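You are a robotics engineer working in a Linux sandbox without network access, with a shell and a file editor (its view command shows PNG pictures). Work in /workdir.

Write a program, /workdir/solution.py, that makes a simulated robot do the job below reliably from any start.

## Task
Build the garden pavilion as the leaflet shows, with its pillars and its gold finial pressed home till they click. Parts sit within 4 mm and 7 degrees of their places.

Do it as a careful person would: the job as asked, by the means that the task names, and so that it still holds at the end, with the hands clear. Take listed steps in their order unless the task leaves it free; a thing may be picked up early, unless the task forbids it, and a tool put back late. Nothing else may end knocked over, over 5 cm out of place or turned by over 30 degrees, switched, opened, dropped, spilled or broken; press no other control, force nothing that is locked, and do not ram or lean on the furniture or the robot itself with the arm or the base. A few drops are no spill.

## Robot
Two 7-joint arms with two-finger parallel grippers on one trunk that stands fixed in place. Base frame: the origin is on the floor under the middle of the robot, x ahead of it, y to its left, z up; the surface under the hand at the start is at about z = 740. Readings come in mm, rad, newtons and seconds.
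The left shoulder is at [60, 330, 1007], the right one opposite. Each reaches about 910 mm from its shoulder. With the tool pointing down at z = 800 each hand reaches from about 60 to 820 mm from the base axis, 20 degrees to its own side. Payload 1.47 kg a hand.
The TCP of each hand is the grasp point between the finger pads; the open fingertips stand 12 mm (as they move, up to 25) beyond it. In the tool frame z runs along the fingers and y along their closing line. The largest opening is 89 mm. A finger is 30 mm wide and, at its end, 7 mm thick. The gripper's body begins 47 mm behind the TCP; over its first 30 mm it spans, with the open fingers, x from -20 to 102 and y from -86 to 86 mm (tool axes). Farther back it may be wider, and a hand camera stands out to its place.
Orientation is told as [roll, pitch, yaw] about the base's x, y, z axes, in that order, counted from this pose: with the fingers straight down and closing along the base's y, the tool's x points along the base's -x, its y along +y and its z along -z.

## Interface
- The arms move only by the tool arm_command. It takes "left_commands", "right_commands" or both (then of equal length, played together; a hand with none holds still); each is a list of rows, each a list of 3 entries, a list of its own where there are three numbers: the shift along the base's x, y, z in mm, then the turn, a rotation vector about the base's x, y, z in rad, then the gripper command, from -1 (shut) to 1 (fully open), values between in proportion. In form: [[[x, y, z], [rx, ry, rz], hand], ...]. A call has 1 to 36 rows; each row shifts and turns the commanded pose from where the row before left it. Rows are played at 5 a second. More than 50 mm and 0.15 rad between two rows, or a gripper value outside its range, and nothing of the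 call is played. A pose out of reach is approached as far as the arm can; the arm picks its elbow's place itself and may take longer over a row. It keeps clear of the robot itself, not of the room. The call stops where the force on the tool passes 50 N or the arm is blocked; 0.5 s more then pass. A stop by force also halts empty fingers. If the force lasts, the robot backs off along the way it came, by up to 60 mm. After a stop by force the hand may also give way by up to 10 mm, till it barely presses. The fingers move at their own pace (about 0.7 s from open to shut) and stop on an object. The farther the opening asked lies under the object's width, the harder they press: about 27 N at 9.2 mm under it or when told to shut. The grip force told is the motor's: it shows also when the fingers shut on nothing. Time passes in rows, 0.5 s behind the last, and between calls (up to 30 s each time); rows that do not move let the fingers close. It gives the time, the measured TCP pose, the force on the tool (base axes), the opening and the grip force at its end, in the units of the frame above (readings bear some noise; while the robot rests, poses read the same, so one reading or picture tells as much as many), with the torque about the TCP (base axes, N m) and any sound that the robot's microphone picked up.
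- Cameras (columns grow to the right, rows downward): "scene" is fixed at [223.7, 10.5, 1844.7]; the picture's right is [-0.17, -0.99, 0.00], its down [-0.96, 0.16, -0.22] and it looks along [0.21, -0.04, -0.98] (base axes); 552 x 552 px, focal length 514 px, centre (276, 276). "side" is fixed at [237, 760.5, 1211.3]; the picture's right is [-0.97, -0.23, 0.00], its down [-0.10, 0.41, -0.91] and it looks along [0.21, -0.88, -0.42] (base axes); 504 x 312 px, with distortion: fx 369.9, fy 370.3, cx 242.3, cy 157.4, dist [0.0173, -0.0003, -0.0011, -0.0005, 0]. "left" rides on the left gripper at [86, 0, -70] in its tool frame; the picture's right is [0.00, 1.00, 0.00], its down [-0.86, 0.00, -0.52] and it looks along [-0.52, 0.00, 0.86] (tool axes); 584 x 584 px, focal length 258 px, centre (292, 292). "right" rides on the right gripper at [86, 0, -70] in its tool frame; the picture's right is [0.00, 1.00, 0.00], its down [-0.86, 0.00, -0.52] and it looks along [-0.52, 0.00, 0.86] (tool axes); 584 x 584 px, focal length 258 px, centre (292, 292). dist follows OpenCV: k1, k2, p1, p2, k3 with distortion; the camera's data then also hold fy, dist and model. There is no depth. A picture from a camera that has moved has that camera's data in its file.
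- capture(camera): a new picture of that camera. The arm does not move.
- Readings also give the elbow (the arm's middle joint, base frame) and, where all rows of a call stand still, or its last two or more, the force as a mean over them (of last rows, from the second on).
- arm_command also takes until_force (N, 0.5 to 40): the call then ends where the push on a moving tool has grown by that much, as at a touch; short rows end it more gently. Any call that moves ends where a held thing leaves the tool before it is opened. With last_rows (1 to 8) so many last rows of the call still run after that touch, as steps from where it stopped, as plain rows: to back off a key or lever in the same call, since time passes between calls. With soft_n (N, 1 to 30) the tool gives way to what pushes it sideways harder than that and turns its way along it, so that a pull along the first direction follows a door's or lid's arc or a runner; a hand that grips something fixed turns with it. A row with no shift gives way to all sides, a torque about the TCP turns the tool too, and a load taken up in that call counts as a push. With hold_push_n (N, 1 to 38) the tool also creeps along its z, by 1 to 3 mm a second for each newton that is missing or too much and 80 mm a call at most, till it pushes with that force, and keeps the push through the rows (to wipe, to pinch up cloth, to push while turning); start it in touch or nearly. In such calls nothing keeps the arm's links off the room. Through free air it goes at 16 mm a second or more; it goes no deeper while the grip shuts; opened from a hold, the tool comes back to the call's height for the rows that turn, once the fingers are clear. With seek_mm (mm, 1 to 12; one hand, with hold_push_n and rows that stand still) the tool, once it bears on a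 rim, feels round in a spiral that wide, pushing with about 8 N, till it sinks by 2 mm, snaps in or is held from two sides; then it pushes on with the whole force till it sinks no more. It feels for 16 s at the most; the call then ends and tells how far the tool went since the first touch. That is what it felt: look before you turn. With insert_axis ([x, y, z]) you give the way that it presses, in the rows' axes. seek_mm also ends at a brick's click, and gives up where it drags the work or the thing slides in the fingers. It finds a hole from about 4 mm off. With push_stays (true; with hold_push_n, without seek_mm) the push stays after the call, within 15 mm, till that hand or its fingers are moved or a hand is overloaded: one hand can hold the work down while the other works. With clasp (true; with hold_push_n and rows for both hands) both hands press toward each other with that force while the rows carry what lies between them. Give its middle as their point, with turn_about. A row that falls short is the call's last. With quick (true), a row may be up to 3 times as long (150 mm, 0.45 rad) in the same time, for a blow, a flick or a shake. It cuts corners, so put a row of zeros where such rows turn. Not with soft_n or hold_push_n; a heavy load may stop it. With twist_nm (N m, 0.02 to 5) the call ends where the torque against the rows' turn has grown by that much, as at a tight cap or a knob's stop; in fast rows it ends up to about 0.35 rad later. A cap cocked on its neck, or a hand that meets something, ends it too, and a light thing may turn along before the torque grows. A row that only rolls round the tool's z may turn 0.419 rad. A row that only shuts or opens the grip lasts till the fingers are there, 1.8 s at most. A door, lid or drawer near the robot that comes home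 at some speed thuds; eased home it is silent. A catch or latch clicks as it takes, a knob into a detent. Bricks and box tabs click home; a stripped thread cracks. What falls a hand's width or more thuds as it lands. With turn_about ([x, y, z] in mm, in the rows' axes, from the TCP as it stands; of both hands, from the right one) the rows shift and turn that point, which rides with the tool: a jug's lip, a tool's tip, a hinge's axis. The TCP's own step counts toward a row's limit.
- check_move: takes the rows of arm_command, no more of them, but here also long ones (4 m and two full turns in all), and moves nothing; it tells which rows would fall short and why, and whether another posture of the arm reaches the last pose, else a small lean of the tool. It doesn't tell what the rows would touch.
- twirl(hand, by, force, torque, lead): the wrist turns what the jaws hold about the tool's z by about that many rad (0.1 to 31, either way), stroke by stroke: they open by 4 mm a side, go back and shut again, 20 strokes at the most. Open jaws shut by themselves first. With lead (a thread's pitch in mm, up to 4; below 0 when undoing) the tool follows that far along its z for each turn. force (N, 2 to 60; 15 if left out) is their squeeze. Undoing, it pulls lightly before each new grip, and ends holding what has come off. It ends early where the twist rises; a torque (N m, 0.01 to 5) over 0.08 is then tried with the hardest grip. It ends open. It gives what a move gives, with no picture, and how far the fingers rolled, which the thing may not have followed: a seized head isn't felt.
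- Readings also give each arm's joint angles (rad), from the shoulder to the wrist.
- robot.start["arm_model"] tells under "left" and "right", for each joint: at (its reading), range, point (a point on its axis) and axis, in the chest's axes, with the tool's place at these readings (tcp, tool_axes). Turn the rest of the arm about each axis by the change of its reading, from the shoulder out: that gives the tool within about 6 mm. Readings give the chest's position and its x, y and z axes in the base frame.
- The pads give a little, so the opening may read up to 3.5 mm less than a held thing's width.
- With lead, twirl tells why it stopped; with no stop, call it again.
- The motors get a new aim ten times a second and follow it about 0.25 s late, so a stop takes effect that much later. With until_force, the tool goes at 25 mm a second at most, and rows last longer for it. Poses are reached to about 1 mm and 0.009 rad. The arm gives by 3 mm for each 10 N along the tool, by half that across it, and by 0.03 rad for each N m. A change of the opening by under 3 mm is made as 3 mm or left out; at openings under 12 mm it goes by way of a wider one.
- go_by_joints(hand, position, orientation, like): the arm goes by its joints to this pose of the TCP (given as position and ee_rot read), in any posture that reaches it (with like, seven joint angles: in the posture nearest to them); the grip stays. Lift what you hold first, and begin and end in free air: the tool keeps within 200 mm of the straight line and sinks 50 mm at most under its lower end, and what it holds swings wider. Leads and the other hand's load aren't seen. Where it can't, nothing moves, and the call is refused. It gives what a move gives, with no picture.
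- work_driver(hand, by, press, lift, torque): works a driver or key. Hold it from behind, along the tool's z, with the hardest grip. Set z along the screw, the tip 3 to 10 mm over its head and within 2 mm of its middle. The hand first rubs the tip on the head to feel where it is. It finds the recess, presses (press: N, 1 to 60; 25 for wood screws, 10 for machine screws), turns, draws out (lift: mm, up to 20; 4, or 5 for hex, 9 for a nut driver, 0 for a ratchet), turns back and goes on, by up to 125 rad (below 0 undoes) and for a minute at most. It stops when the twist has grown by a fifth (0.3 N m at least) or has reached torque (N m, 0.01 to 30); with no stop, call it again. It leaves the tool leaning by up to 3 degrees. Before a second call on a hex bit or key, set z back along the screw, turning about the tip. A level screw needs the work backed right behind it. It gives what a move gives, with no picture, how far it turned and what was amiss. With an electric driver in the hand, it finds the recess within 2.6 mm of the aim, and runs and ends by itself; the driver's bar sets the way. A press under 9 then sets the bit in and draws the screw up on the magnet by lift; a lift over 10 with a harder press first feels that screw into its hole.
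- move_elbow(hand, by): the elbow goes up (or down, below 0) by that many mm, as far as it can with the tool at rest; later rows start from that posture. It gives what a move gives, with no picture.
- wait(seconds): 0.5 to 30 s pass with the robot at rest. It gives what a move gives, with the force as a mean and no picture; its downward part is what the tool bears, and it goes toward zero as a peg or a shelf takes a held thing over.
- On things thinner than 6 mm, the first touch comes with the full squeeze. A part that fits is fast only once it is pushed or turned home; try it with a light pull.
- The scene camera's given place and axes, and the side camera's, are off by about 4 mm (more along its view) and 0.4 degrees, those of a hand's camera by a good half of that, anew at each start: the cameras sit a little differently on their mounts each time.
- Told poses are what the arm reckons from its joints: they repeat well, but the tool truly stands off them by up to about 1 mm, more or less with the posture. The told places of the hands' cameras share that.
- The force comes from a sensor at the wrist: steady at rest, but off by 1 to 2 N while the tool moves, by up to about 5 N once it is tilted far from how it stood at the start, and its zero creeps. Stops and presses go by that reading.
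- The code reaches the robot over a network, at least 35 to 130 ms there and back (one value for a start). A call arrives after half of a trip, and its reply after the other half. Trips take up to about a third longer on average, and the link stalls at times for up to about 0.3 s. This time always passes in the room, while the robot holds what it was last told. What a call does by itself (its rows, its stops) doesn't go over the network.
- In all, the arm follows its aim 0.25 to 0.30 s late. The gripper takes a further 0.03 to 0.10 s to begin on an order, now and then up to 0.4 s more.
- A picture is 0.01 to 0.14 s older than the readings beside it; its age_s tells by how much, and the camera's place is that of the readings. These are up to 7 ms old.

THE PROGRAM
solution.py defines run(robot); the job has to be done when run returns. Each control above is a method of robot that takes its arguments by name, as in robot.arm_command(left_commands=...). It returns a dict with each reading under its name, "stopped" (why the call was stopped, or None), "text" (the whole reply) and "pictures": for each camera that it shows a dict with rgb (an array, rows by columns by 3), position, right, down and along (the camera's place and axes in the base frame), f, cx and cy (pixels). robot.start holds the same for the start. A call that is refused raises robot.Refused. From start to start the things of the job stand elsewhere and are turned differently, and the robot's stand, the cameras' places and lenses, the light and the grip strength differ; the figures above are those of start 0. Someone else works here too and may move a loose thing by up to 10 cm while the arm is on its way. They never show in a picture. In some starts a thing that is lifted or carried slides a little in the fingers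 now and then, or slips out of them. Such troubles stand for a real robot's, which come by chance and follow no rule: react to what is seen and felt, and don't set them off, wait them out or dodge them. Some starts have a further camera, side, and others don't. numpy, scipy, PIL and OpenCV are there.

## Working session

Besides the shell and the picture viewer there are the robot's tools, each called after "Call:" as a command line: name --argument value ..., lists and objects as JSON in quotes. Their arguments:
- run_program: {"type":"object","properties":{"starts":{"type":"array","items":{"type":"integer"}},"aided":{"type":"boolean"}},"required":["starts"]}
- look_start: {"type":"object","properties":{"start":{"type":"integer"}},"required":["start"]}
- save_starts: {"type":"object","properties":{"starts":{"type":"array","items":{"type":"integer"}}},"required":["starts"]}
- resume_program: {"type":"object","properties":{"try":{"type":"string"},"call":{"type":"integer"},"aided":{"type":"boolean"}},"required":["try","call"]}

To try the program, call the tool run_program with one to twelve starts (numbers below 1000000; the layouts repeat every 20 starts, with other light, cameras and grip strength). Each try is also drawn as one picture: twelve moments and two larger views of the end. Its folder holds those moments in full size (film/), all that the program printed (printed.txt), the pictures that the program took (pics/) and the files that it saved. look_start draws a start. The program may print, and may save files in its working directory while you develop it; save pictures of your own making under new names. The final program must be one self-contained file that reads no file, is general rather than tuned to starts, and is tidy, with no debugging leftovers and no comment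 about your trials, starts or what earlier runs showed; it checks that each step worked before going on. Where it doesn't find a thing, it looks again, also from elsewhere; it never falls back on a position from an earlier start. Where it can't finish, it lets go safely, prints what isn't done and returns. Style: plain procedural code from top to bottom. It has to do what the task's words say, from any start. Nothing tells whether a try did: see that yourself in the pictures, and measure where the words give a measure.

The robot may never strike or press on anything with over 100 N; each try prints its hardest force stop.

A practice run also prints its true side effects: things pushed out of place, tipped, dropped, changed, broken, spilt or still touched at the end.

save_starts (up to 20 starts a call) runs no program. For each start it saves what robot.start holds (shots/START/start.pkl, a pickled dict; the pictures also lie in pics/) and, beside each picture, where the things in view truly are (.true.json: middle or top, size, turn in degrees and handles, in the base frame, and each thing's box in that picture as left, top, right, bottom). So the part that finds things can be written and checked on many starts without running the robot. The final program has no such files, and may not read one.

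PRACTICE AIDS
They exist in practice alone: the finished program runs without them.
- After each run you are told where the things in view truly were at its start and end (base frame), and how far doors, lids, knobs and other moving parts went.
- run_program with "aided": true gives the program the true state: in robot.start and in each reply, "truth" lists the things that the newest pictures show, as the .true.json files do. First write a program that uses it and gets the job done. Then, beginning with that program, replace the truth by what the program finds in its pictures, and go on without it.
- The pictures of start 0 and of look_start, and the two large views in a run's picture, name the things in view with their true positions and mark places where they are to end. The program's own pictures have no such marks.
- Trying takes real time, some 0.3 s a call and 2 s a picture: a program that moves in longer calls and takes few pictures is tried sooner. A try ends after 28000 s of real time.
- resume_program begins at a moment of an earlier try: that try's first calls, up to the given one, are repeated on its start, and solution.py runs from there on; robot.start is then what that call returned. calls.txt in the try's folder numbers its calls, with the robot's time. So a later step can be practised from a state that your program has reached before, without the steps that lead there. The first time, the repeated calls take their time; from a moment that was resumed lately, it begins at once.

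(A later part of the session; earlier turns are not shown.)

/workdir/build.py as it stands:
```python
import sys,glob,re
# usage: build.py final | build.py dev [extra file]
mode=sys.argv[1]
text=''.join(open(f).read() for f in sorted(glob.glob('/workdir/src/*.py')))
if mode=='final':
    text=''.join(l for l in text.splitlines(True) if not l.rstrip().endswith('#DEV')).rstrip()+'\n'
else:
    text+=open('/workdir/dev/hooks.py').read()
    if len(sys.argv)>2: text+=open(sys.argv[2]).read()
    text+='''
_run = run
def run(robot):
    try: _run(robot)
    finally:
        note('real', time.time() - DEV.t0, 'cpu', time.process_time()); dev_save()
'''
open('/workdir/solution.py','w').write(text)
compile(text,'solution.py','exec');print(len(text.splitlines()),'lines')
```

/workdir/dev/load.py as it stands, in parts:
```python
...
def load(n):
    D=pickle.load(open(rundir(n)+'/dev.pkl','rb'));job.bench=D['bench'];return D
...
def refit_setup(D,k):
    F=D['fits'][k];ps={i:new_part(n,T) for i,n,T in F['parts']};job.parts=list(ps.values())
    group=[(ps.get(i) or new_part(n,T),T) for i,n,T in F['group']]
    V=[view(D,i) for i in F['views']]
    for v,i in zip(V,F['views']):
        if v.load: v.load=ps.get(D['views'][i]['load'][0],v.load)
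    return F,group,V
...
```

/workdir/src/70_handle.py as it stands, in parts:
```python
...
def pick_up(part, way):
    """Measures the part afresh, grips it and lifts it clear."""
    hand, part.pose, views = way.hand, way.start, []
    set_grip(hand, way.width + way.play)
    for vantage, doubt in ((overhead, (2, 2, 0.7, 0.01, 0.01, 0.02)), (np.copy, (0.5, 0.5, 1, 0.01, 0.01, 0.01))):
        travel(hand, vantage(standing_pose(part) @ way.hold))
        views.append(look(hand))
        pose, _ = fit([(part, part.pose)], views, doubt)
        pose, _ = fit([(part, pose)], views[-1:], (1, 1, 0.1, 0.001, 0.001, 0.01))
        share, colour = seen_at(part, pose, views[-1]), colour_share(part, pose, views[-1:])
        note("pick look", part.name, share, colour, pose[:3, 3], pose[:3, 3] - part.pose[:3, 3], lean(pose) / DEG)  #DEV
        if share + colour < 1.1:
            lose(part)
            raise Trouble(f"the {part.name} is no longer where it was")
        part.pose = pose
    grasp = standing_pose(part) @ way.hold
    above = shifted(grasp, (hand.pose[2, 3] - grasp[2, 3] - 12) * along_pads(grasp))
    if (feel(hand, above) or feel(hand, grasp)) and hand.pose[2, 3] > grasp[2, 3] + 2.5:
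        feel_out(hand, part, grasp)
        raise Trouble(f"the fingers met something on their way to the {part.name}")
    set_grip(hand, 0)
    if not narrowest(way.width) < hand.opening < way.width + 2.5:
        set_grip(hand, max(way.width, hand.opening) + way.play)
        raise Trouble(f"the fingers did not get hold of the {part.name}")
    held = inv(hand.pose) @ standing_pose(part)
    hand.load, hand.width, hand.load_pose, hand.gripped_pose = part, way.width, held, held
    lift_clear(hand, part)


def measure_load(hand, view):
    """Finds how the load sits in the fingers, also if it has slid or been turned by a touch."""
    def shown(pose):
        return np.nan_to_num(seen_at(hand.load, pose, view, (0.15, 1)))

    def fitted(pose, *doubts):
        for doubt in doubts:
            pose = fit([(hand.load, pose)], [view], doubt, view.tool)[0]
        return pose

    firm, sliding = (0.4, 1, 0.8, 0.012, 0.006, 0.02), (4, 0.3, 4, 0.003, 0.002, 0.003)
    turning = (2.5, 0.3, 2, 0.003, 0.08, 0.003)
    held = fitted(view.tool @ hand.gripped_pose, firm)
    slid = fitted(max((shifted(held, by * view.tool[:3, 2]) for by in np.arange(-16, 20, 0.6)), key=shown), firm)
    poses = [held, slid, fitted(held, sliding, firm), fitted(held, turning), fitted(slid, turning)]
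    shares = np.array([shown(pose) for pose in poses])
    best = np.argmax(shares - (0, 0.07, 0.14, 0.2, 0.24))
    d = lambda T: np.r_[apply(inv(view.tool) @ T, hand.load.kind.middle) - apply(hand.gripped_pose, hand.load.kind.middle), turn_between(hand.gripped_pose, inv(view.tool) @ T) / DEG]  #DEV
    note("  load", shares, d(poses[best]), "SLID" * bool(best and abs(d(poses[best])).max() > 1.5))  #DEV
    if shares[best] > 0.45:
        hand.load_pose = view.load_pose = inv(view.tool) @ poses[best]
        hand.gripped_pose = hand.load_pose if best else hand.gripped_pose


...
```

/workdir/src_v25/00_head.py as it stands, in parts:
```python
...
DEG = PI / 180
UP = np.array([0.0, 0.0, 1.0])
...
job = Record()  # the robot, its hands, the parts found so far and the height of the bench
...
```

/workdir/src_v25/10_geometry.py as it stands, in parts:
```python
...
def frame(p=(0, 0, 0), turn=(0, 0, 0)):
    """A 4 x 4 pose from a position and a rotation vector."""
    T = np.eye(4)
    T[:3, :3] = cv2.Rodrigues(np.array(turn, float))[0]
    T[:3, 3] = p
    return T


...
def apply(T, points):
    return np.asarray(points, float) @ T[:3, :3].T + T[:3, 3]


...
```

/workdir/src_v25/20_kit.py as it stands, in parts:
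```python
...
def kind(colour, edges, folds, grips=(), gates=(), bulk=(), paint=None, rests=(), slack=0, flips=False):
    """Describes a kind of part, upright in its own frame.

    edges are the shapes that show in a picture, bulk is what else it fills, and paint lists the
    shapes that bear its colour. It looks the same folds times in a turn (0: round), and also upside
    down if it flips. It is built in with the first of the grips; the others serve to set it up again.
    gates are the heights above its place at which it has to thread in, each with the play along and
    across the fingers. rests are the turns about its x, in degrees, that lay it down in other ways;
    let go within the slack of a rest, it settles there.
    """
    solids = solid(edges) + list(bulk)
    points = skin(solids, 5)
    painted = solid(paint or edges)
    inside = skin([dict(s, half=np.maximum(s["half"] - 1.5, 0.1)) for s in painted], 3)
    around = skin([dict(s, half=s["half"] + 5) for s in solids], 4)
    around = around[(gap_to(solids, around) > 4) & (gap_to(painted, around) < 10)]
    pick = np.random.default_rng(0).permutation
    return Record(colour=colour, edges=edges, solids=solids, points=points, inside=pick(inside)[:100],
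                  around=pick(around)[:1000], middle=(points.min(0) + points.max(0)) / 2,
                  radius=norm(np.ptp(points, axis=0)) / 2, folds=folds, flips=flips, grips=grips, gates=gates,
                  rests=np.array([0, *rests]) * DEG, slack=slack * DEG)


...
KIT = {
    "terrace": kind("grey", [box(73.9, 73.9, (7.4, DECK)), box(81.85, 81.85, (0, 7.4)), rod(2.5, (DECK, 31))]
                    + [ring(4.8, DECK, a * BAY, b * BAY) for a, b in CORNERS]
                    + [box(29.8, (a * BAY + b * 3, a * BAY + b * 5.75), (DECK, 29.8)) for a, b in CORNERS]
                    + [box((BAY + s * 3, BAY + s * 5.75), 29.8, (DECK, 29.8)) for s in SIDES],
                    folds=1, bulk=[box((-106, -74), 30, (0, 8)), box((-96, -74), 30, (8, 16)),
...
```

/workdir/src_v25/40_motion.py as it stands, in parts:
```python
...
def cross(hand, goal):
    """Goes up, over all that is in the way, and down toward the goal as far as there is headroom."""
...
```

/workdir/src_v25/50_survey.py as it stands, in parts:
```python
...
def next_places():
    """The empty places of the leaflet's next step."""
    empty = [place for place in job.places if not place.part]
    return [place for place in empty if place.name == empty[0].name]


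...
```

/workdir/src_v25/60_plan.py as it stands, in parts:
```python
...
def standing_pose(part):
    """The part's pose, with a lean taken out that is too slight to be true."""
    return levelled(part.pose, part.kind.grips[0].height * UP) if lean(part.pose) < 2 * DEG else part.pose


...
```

View /workdir/pics/a.png

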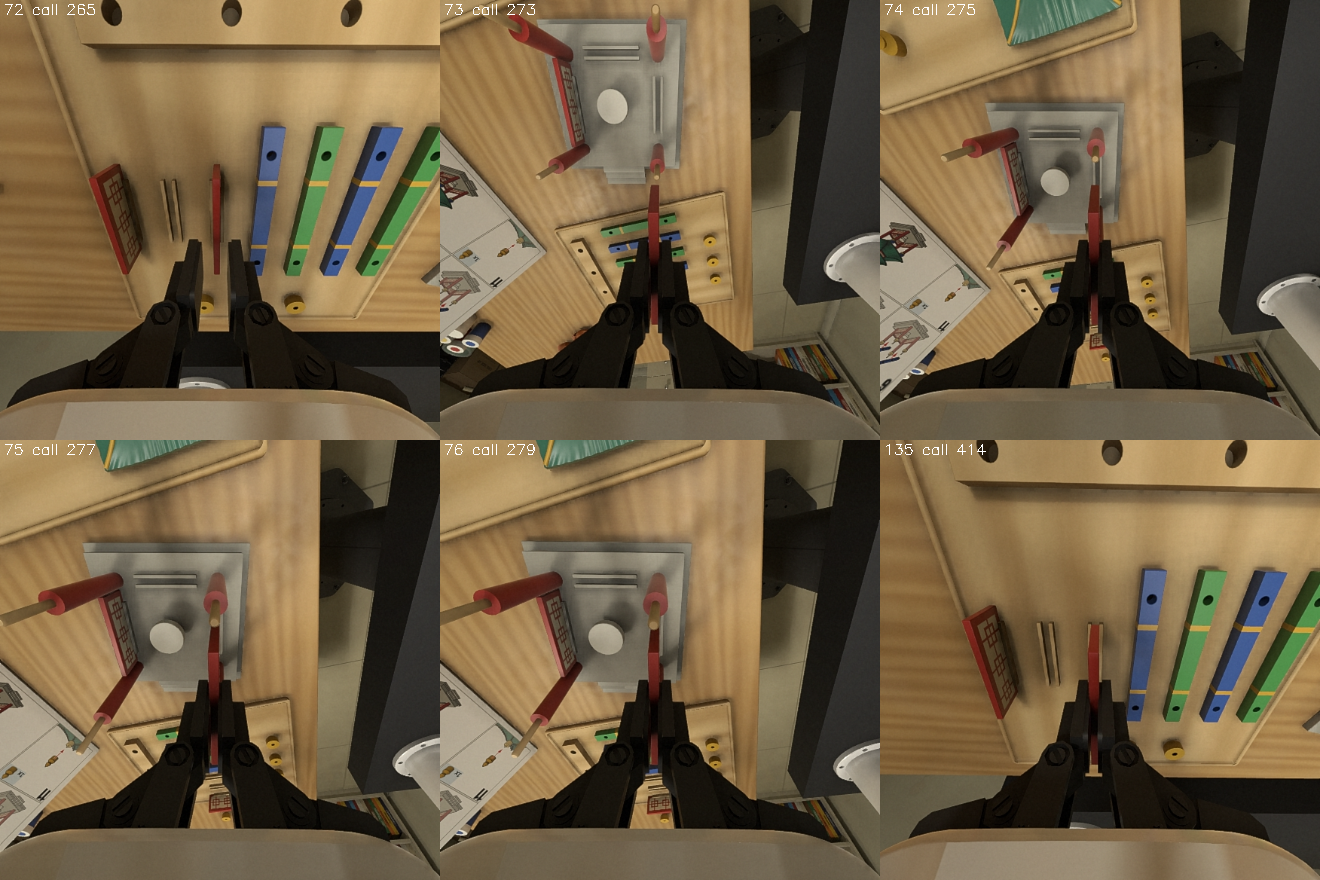

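```bash
cd /workdir && cat > dev/x_stop.py <<'EOF'
_add_part = add_part
def add_part():
    if next_places()[0].name == 'capital':
        job.setbacks = 99
    else: _add_part()
EOF
python3 build.py dev dev/x_stop.py
```

```text
1714 lines
```

Call:
run_program --starts '[57]'

```text
start 57: the program ran to its end; ended at 564 s after 364 calls; force stops 0; side effects: none; picture: runs/026_start57/film.png
truly, at the start (base frame, mm): stone terrace middle [437.0, -26.0, 755.0], turned 166.0 degrees; tiny round table middle [347.0, 150.0, 760.0], turned -90.0 degrees; gold capital middle [495.0, 485.0, 746.0], turned -80.0 degrees; gold capital middle [347.0, 308.0, 752.0], turned -90.0 degrees; gold capital middle [347.0, 256.0, 752.0], turned -90.0 degrees; gold capital middle [347.0, 204.0, 752.0], turned -90.0 degrees; lattice railing middle [465.0, 369.0, 763.0], turned 0.0 degrees; lattice railing middle [465.0, 331.0, 763.0], turned 0.0 degrees; lattice railing middle [465.0, 293.0, 763.0], turned 0.0 degrees; blue beam middle [465.0, 255.0, 751.0], turned 0.0 degrees; blue beam middle [465.0, 179.0, 751.0], turned 0.0 degrees; green beam middle [465.0, 217.0, 751.0], turned 0.0 degrees; green beam middle [465.0, 141.0, 751.0], turned 0.0 degrees; large roof middle [523.0, -348.0, 778.0], turned -90.0 degrees; window storey middle [368.0, -395.0, 761.0], turned 22.0 degrees; small roof middle [381.0, -228.0, 776.0], turned -90.0 degrees
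truly, at the end (base frame, mm): stone terrace middle [437.0, -26.0, 755.0], turned 166.0 degrees; tiny round table middle [434.0, -38.0, 778.0], turned -100.0 degrees; gold capital middle [495.0, 485.0, 746.0], turned -80.0 degrees; gold capital middle [347.0, 308.0, 752.0], turned -90.0 degrees; gold capital middle [347.0, 256.0, 752.0], turned -90.0 degrees; gold capital middle [347.0, 204.0, 752.0], turned -90.0 degrees; lattice railing middle [422.0, -87.0, 781.0], turned -14.0 degrees; lattice railing middle [483.0, -51.0, 781.0], turned -104.0 degrees; lattice railing middle [386.0, -26.0, 781.0], turned -104.0 degrees; blue beam middle [465.0, 255.0, 751.0], turned 0.0 degrees; blue beam middle [465.0, 179.0, 751.0], turned 0.0 degrees; green beam middle [465.0, 217.0, 751.0], turned 0.0 degrees; green beam middle [465.0, 141.0, 751.0], turned 0.0 degrees; large roof middle [523.0, -348.0, 778.0], turned -90.0 degrees; window storey middle [368.0, -395.0, 761.0], turned 22.0 degrees; small roof middle [381.0, -228.0, 776.0], turned -90.0 degrees
Not done: 4 x capital not built in; 2 x blue beam not built in; 2 x green beam not built in; 1 x large roof not built in; 1 x window storey not built in; 1 x small roof not built in; 1 x finial not built in
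```

```bash
cd /workdir && cp good_final_025.py solution.py; grep calibrated runs/026_start57/log.txt | cut -c1-170; awk '/===== railing/{f=1} f' runs/026_start57/log.txt | grep -v "    \. " | cut -c1-125 | head -120
```

```text
[24] calibrated right [ 2.61 -1.11 -0.19] [ 1.96  0.67 -4.05] [-1.58  1.65 -1.22] [0.88 0.95 0.9  0.93 0.91 0.88] 0.258
[24] calibrated right [0.04 0.1  0.02] [ 0.43 -0.14 -0.09] [-0. -0.  0.] [0.88 0.95 0.9  0.93 0.91 0.88] 0.249
[51] calibrated left [2.59 1.16 5.68] [-0.47  0.58 -5.28] [ 1.54 -0.39  1.35] [0.95 0.9  0.95 0.94 0.87 0.88] 0.155
[51] calibrated left [ 0.05 -0.04  0.05] [-0.11 -0.14 -0.19] [-0.   -0.   -0.05] [0.95 0.9  0.95 0.94 0.87 0.88] 0.114
[223] ===== railing left 1.328 
[227] pick look railing 0.865 1.0 [464.68 330.86 746.25] [-0.    0.35 -0.5 ] 0.265
[229] pick look railing 0.981 1.0 [464.48 330.66 746.32] [-0.2  -0.2   0.07] 0.405
[237]   load [0.98 0.98 0.98 0.98 0.98] [-0.06 -0.28 -0.2   0.04 -0.12  0.04] 
[237]   building 0.886 [-0.28 -0.03 -0.03] [ 0.2  -0.15 -0.06] 1538
[239]   load [0.99 0.99 0.99 0.99 0.99] [-0.09 -0.7  -0.21 -0.05 -0.09  0.6 ] 
[239]   building 0.872 [ 0.43  0.34 -0.19] [ 1.54 -0.37  0.52] 1393
[239]  line up 58.533 [0.07 0.1 ] 11.339
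[241]   load [0.96 0.95 0.96 0.95 0.95] [-0.06 -0.27 -0.24 -0.02 -0.04  0.02] 
[241]   building 0.858 [-0.31 -0.44 -0.06] [-0.72  0.12 -0.7 ] 1315
[241]  line up 12.017 [-0.25  0.53] -9.101
[243]   load [0.95 0.95 0.95 0.95 0.95] [-0.04 -0.28 -0.24  0.05 -0.07  0.02] 
[243]   building 0.85 [0.34 0.04 0.17] [-0.52 -0.11 -0.03] 1309
[243]  line up 8.558 [ 0.48 -0.71] -0.498
[245]   load [0.97 0.97 0.99 0.97 0.97] [ 0.06 -0.18 -0.39 -0.27 -0.02  0.  ] 
[245]   building 0.877 [-0.45 -0.14 -0.02] [-0.65 -0.09 -0.01] 1274
[245]  line up 4.672 [0.38 0.16] -1.085
[247]  lowered [0. 0.] 3 17.773 [0.   0.18] [ 0.1 -0.5 -0.4]
[248]   load [0. 0. 0. 0. 0.] [-0.  0.  0. -0. -0.  0.] 
[248]   building 0.899 [ 0.12 -0.06  0.24] [ 0.37 -0.44  0.03] 970
[248]  line up 11.414 [ 0.05 -0.05] -0.747
[249]  lowered [0. 0.] 3 4.815 [ 0.16 -0.16] [-0.4 -0.6 -0.2]
[250]   load [0. 0. 0. 0. 0.] [ 0.  0.  0. -0. -0.  0.] 
[250]   building 0.908 [ 0.31 -0.   -0.14] [ 0.22 -0.41 -0.37] 865
[252]   load [0. 0. 0. 0. 0.] [-0. -0. -0.  0. -0. -0.] 
[252]   building 0.891 [-0.14 -0.01  0.09] [-0.23 -0.06  0.38] 929
[252]  line up 8.616 [ 0.11 -0.78] -0.939
[254]   load [0. 0. 0. 0. 0.] [ 0.  0.  0.  0. -0.  0.] 
[254]   building 0.925 [ 0.04 -0.15 -0.06] [0.23 0.2  0.04] 889
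[254]  line up 4.95 [-0.08  0.35] -1.388
[257]   load [0. 0. 0. 0. 0.] [ 0.  0. -0. -0.  0.  0.] 
[257]   building 0.882 [ 0.11  0.17 -0.01] [-0.1  -0.16 -0.16] 951
[257]  line up 11.063 [-0.08  0.12] -1.104
[258]  lowered [0.  0.4] 3 0.363 [ 0.3 -0.3] [ 0.  -0.2  0. ]
[261]   building 0.879 [-0.07  0.27 -0.07] [-0.14  0.97 -0.14] 1483
[264]   building 0.89 [-0.14  0.12 -0.24] [0.23 0.43 0.37] 1190
[264] check railing 0.842 1.0 [ 0.38 -0.2  -0.43] 0.357
[264] ===== railing left 1.293 
[268] pick look railing 0.944 1.0 [464.63 292.56 746.54] [-0.09  0.06 -0.21] 0.12
[270] pick look railing 0.918 1.0 [464.49 292.66 746.74] [-0.14  0.1   0.2 ] 0.301
[278]   load [0.98 0.98 0.99 0.98 0.98] [-0.36 -0.11  0.6   0.18 -0.01  0.23] 
[278]   building 0.903 [0.08 0.1  0.2 ] [-0.17 -0.91  0.05] 1520
[280]   load [0.96 0.96 0.91 0.96 0.91] [-0.24 -0.45  0.28  0.25 -0.09  0.77] 
[280]   building 0.871 [ 0.16 -0.36 -0.01] [ 0.81 -0.55 -0.95] 1352
[280]  line up 58.682 [ 0.7  -1.02] 12.077
[282]   load [0.93 0.98 0.94 0.91 0.99] [-0.11 -0.06 -0.31  0.18 -0.34  0.23] 
[282]   building 0.867 [-0.17 -0.04 -0.09] [0.02 0.27 0.33] 1234
[282]  line up 12.875 [-0.52  1.03] -14.933
[284]   load [0.99 0.99 0.99 0.98 0.98] [ 0.   -0.39  0.02 -0.03  0.05  0.8 ] 
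[284]   building 0.874 [-0.11 -0.03  0.12] [-0.98  0.29  0.46] 1240
[284]  line up 8.956 [ 0.57 -0.7 ] 13.188
[286]   load [0.94 1.   0.98 0.99 1.  ] [-0.07 -0.2   0.13  0.23  0.01  0.41] 
[286]   building 0.885 [ 0.23  0.03 -0.18] [ 0.24 -0.27 -0.23] 1208
[286]  line up 5.212 [-0.15  0.49] -11.183
[289]   load [0.96 0.96 0.97 0.99 0.99] [-0.21 -0.18  0.41  0.15  0.07  0.37] 
[289]   building 0.871 [0.03 0.26 0.21] [0.07 0.04 0.66] 1242
[289]  line up 10.475 [0.17 0.31] 3.185
[291]  lowered [0. 0.] 3 18.075 [-0.01  0.08] [-0.1 -0.8 -0.3]
[292]   load [0. 0. 0. 0. 0.] [ 0. -0.  0. -0. -0.  0.] 
[292]   building 0.888 [-0.4  -0.23  0.23] [0.17 0.62 0.16] 931
[292]  line up 11.483 [ 0.11 -0.31] 3.434
[294]   load [0. 0. 0. 0. 0.] [ 0.  0.  0.  0.  0. -0.] 
[294]   building 0.904 [ 0.22 -0.03 -0.03] [-0.02 -0.03 -0.72] 873
[294]  line up 8.158 [0.44 0.51] -5.763
[296]   load [0. 0. 0. 0. 0.] [ 0. -0.  0. -0. -0.  0.] 
[296]   building 0.909 [-0.04  0.    0.04] [-0.02 -0.15  0.36] 862
[296]  line up 4.923 [-0.85 -0.39] 3.551
[299]   load [0. 0. 0. 0. 0.] [ 0.  0.  0. -0.  0. -0.] 
[299]   building 0.887 [0.04 0.03 0.01] [ 0.21  0.13 -0.02] 925
[299]  line up 11.019 [-0.34  0.3 ] -5.401
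[301]   load [0. 0. 0. 0. 0.] [-0. -0.  0.  0.  0. -0.] 
[301]   building 0.906 [ 0.25 -0.1   0.15] [ 0.32 -0.22 -0.27] 875
[301]  line up 7.687 [ 0.25 -0.12] 0.663
[302]  lowered [0. 0.] 3 -0.013 [ 0.28 -0.28] [-0.1 -0.6 -0.1]
[305]   building 0.864 [-0.14  0.11 -0.24] [-0.15 -0.2   0.1 ] 1419
[308]   building 0.896 [-0.3   0.17 -0.36] [-0.34  0.61  0.31] 1146
[308] check railing 0.857 1.0 [ 0.48  0.03 -0.74] 0.479
[308] ===== railing left 1.19 
[312] pick look railing 0.912 1.0 [464.45 368.73 746.33] [-0.28  0.08 -0.22] 0.095
[314] pick look railing 0.992 1.0 [464.48 368.39 746.41] [ 0.02 -0.34  0.08] 0.212
[323]   load [0.94 0.94 0.94 0.94 0.94] [-0.05 -0.45  0.51  0.12 -0.32  0.64] 
[323]   building 0.847 [-0.05  0.04  0.33] [ 0.09  0.51 -0.14] 1535
[325]   load [0.92 0.91 0.91 0.92 0.92] [ 0.1  -0.16  0.27 -0.18 -0.29  0.36] 
[325]   building 0.883 [-0.13  0.41 -0.45] [0.04 0.51 0.27] 1330
[325]  line up 58.721 [-0.63  0.37] -5.349
[327]   load [0.93 0.93 0.92 0.93 0.93] [ 0.4  -0.29  0.1  -0.23 -0.03  0.62] 
[327]   building 0.843 [-0.15 -0.41  0.28] [-0.75  0.22 -0.58] 1233
[327]  line up 12.117 [1.5  0.25] 7.17
[329]   load [0.96 0.95 0.95 0.95 0.95] [ 0.13 -0.21  0.31  0.05 -0.22  0.34] 
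[329]   building 0.871 [ 0.39  0.04 -0.24] [0.01 0.02 0.31] 1222
[329]  line up 8.378 [-0.74 -0.28] -7.015
[331]   load [0.92 0.92 0.93 0.92 0.92] [ 0.43 -0.24  0.08 -0.21  0.03  0.63] 
[331]   building 0.87 [-0.17 -0.06  0.19] [-0.06  0.1  -0.24] 1201
[331]  line up 5.196 [ 0.85 -0.42] 3.858
[334]   load [0.95 0.94 0.94 0.94 0.94] [ 0.5  -0.26 -0.05 -0.21 -0.01  0.63] 
[334]   building 0.863 [-0.11 -0.13 -0.1 ] [-0.07 -0.18  0.42] 1228
[334]  line up 11.713 [0.84 0.09] 3.8
[336]   load [0.97 0.95 0.95 0.97 0.96] [ 0.14 -0.15  0.29  0.07 -0.21  0.26] 
[336]   building 0.871 [0.37 0.09 0.17] [-0.05 -0.16 -0.01] 1208
[336]  line up 7.972 [-0.45 -0.34] -11.545
[339]  lowered [0. 0.] 3 17.169 [-0.13 -0.29] [ 0.2 -0.5 -0.4]
[340]   load [0. 0. 0. 0. 0.] [ 0.  0.  0. -0. -0. -0.] 
[340]   building 0.794 [-0.25 -0.18  0.33] [-0.5  -0.34  0.9 ] 904
[340]  line up 10.919 [-0.18 -0.27] -0.891
[342]   load [0. 0. 0. 0. 0.] [0. 0. 0. 0. 0. 0.] 
[342]   building 0.821 [ 0.09  0.23 -0.13] [-0.1  -0.5   0.04] 820
[342]  line up 7.431 [-0.11 -0.13] -0.877
[343]  lowered [0. 0.] 3 4.732 [-0.39  0.13] [0.2 0.2 0.1]
[344]   load [0. 0. 0. 0. 0.] [ 0. -0. -0. -0.  0. -0.] 
[344]   building 0.8 [ 0.15 -0.14 -0.26] [-0.29 -0.06  0.36] 770
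[346]   load [0. 0. 0. 0. 0.] [-0. -0. -0. -0. -0. -0.] 
[346]   building 0.829 [-0.   -0.09  0.32] [ 0.42  0.17 -0.66] 865
[346]  line up 8.752 [-0.44 -0.58] -0.974
[348]   load [0. 0. 0. 0. 0.] [ 0.  0. -0. -0. -0. -0.] 
[348]   building 0.794 [-0.37  0.37 -0.24] [-0.12  0.27  0.33] 805
[348]  line up 4.952 [0.43 0.2 ] 0.235
[351]   load [0. 0. 0. 0. 0.] [-0. -0. -0. -0. -0.  0.] 
[351]   building 0.797 [ 0.4  -0.11 -0.05] [ 0.31 -0.42 -0.72] 906
[351]  line up 11.669 [0.19 0.41] -0.573
[353]   load [0. 0. 0. 0. 0.] [ 0.  0.  0. -0. -0. -0.] 
```

```bash
cd /workdir && cat > dev/t_square.py <<'EOF'
from dev.load import *
import collections
S=collections.defaultdict(list)
for run in sys.argv[1:]:
  for d in sorted(glob.glob(f'runs/{int(run):03d}_start*')):
    n=run+'.'+d.split('start')[1];D=load(n);per=collections.defaultdict(list);last=None
    for v in D['views']:
        if v['load'] and KIT[v['load'][1]].folds:
            T=v['load_pose'];name=v['load'][1]
            if last is not None and np.allclose(last,T): continue
            last=T
            k=np.abs(T[1,:3]).argmax();nrm=T[:3,k]*np.sign(T[1,k])
            e=(np.arcsin(nrm[0])/DEG,np.arcsin(nrm[2])/DEG,apply(T,KIT[name].grips[0].height*UP)[1],T[1,3])
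            key=name.split()[-1] if 'beam' in name else name
            S[key].append(e);per[key,v['hand'][0]].append(e)
    print(n,' '.join(f"{k[0][:4]}{k[1]} {np.median(x,0)[:3].round(2)}" for k,x in per.items() if k[0] in('railing','beam')))
for k,x in S.items(): print(k,len(x),'p5',np.percentile(x,5,0).round(2),'med',np.median(x,0).round(2),'p95',np.percentile(x,95,0).round(2))
EOF
python3 -m dev.t_square 19 21 26
```

```text
19.35 beaml [ 0.03 -0.11  0.13] beamr [ 0.12  0.54 -0.12]
21.41 raill [-0.09  0.18  0.02] beaml [-0.07 -0.17  0.09] beamr [-0.13  0.08 -0.06]
21.43 raill [-0.   -0.07 -0.07] beaml [-0.05 -0.09 -0.08]
21.44 raill [-0.14  0.02  0.17] beaml [-0.06 -0.04  0.15]
21.47 raill [ 0.05 -0.16  0.02] beaml [-0.04 -0.26 -0.07]
21.48 raill [ 0.01 -0.11 -0.27] beaml [ 0.01 -0.12 -0.37]
21.49 raill [-0.22 -0.14 -0.04] beaml [-0.12 -0.03  0.01]
26.57 raill [-0.17  0.07 -0.25]
beam 143 p5 [-0.15 -0.5  -0.4  -0.4 ] med [-0.05 -0.03 -0.05 -0.02] p95 [0.12 0.43 0.16 0.19]
railing 126 p5 [-0.54 -0.36 -0.51 -0.57] med [-0.08 -0.03 -0.07 -0.05] p95 [0.34 0.26 0.26 0.31]
large roof 35 p5 [-0.28 -0.47 -0.42 -0.54] med [-0.   -0.08 -0.12 -0.03] p95 [0.3  0.3  0.24 0.53]
window storey 34 p5 [-0.49 -0.53 -0.13 -0.12] med [ 0.05 -0.15 -0.02  0.03] p95 [0.24 0.14 0.55 0.53]
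small roof 39 p5 [-0.94 -0.39 -0.33 -0.44] med [-0.35  0.17 -0.07 -0.21] p95 [0.23 0.41 0.17 0.1 ]
```

```bash
cd /workdir && cat > /tmp/e.py <<'EOF'
from dev.ed import *
sub('70','''    held = inv(hand.pose) @ standing_pose(part)
''','''    held = inv(hand.pose) @ standing_pose(part)
    if part.kind.flat:
        face = held[:3, np.abs(held[1, :3]).argmax()]
        held = frame(turn=np.cross(face, (0, np.sign(face[1]), 0))) @ held
''')
sub('70','''    firm, sliding = (0.4, 1, 0.8, 0.012, 0.006, 0.02), (4, 0.3, 4, 0.003, 0.002, 0.003)
    turning = (2.5, 0.3, 2, 0.003, 0.08, 0.003)
''','''    skew = 0.001 if hand.load.kind.flat else 0.012
    firm, sliding = (0.4, 1, 0.8, skew, 0.006, 1.7 * skew), (4, 0.3, 4, skew / 4, 0.002, skew / 4)
    turning = (2.5, 0.3, 2, skew / 4, 0.08, skew / 4)
''')
sub('20','''    let go within the slack of a rest, it settles there.
''','''    let go within the slack of a rest, it settles there. A part with flat sides sits square between the pads.
''')
sub('20','''rests=np.array([0, *rests]) * DEG, slack=slack * DEG)''','''rests=np.array([0, *rests]) * DEG, slack=slack * DEG, flat=edges[0]["form"] == "box")''')
EOF
python3 -c "exec(open('/tmp/e.py').read())"
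cat > dev/t_sq2.py <<'EOF'
from dev.load import *
import dev.load as L, collections
log=[];L.note=lambda *a:log.append(a);L.dev_fit=lambda *a:None
S=collections.defaultdict(list)
for run in sys.argv[1:]:
  for d in sorted(glob.glob(f'runs/{int(run):03d}_start*')):
    n=run+'.'+d.split('start')[1];D=load(n);hands={};done=set();per=collections.defaultdict(list)
    for k,F in enumerate(D['fits']):
        i=F['views'][0];v0=D['views'][i]
        if i in done or not v0['load'] or F['group'][0][0]!=v0['load'][0] or not KIT[v0['load'][1]].flat: continue
        done.add(i);F,g,V=refit_setup(D,k);v=V[0];p=g[0][0]
        held=inv(v.tool)@g[0][1]
        if v0['load'][0] not in hands:
            face=held[:3,np.abs(held[1,:3]).argmax()];held=frame(turn=np.cross(face,(0,np.sign(face[1]),0)))@held
            hands[v0['load'][0]]=Record(gripped_pose=held,load_pose=held)
        h=hands[v0['load'][0]];h.load=p;v.load=p
        measure_load(h,v);sh=log[-1][1]
        if sh.max()>.45:
            T=h.load_pose;a=np.abs(T[1,:3]).argmax();nrm=T[:3,a]*np.sign(T[1,a])
            S[p.name.split()[-1]].append((nrm[0]/DEG,nrm[2]/DEG,T[1,3],sh[0],log[-1][3]!=''))
            if p.name=='railing': per[v0['load'][0]].append(T[1,3])
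    print(n,[np.round(x,2).tolist() for x in per.values()])
for k,x in S.items(): print(k,len(x),'p2',np.percentile(x,2,0).round(2),'mean',np.mean(x,0).round(2),'p98',np.percentile(x,98,0).round(2))
EOF
timeout 570 python3 -m dev.t_sq2 21 26
```

```text
21.41 [[0.05, 0.09, 0.03, 0.03], [0.09, 0.03, 0.07, 0.05, 0.01], [0.04, 0.04, 0.07, 0.01]]
21.43 [[0.02, -0.01, -0.06, -0.03, -0.09, -0.06, -0.1], [0.04, -0.05, -0.04, -0.06], [0.02, -0.05, -0.01, -0.05]]
21.44 [[0.23, 0.21, 0.27, 0.21, 0.22], [0.28, 0.2, 0.23, 0.17, 0.23, 0.26], [0.28, 0.17, 0.24, 0.24]]
21.47 [[-0.1, -0.05, -0.11, -0.02], [-0.08, -0.01, 0.04, -0.03], [-0.05, -0.0, 0.01, -0.05, -0.06]]
21.48 [[-0.33, -0.33, -0.4, -0.41, -0.42, -0.38], [-0.28, -0.33, -0.4, -0.52, -0.35], [-0.28, -0.48, -0.39, -0.41, -0.37]]
21.49 [[0.09, 0.07, 0.08, 0.08, 0.08], [0.11, 0.07, 0.09, 0.08, 0.07], [0.11, 0.08, 0.02, 0.05, 0.04]]
26.57 [[-0.17, -0.22, -0.16, -0.15, -0.12], [-0.2, -0.18, -0.17, -0.07, -0.18, -0.22], [-0.26, -0.2, -0.12, -0.23, -0.1, -0.08, -0.22]]
railing 105 p2 [-0.13 -0.04 -0.42  0.67  0.  ] mean [-0.03 -0.01 -0.05  0.9   0.01] p98 [0.06 0.04 0.27 1.   0.  ]
beam 130 p2 [-0.11 -0.01 -0.41  0.77  0.  ] mean [-0.04 -0.   -0.05  0.93  0.  ] p98 [0.06 0.   0.16 1.   0.  ]
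roof 35 p2 [-0.09 -0.04 -0.42  0.62  0.  ] mean [-0.01 -0.01 -0.05  0.84  0.03] p98 [0.07 0.01 0.27 0.93 0.32]
storey 34 p2 [-0.12 -0.04 -0.09  0.56  0.  ] mean [-0.02 -0.01  0.03  0.82  0.03] p98 [0.05 0.02 0.2  0.91 0.34]
```

```bash
cd /workdir && python3 build.py final && grep -n "DEV\|note(\|dev_" solution.py; awk 'length>120' solution.py; python3 -c "import solution"
```

```text
1629 lines
```

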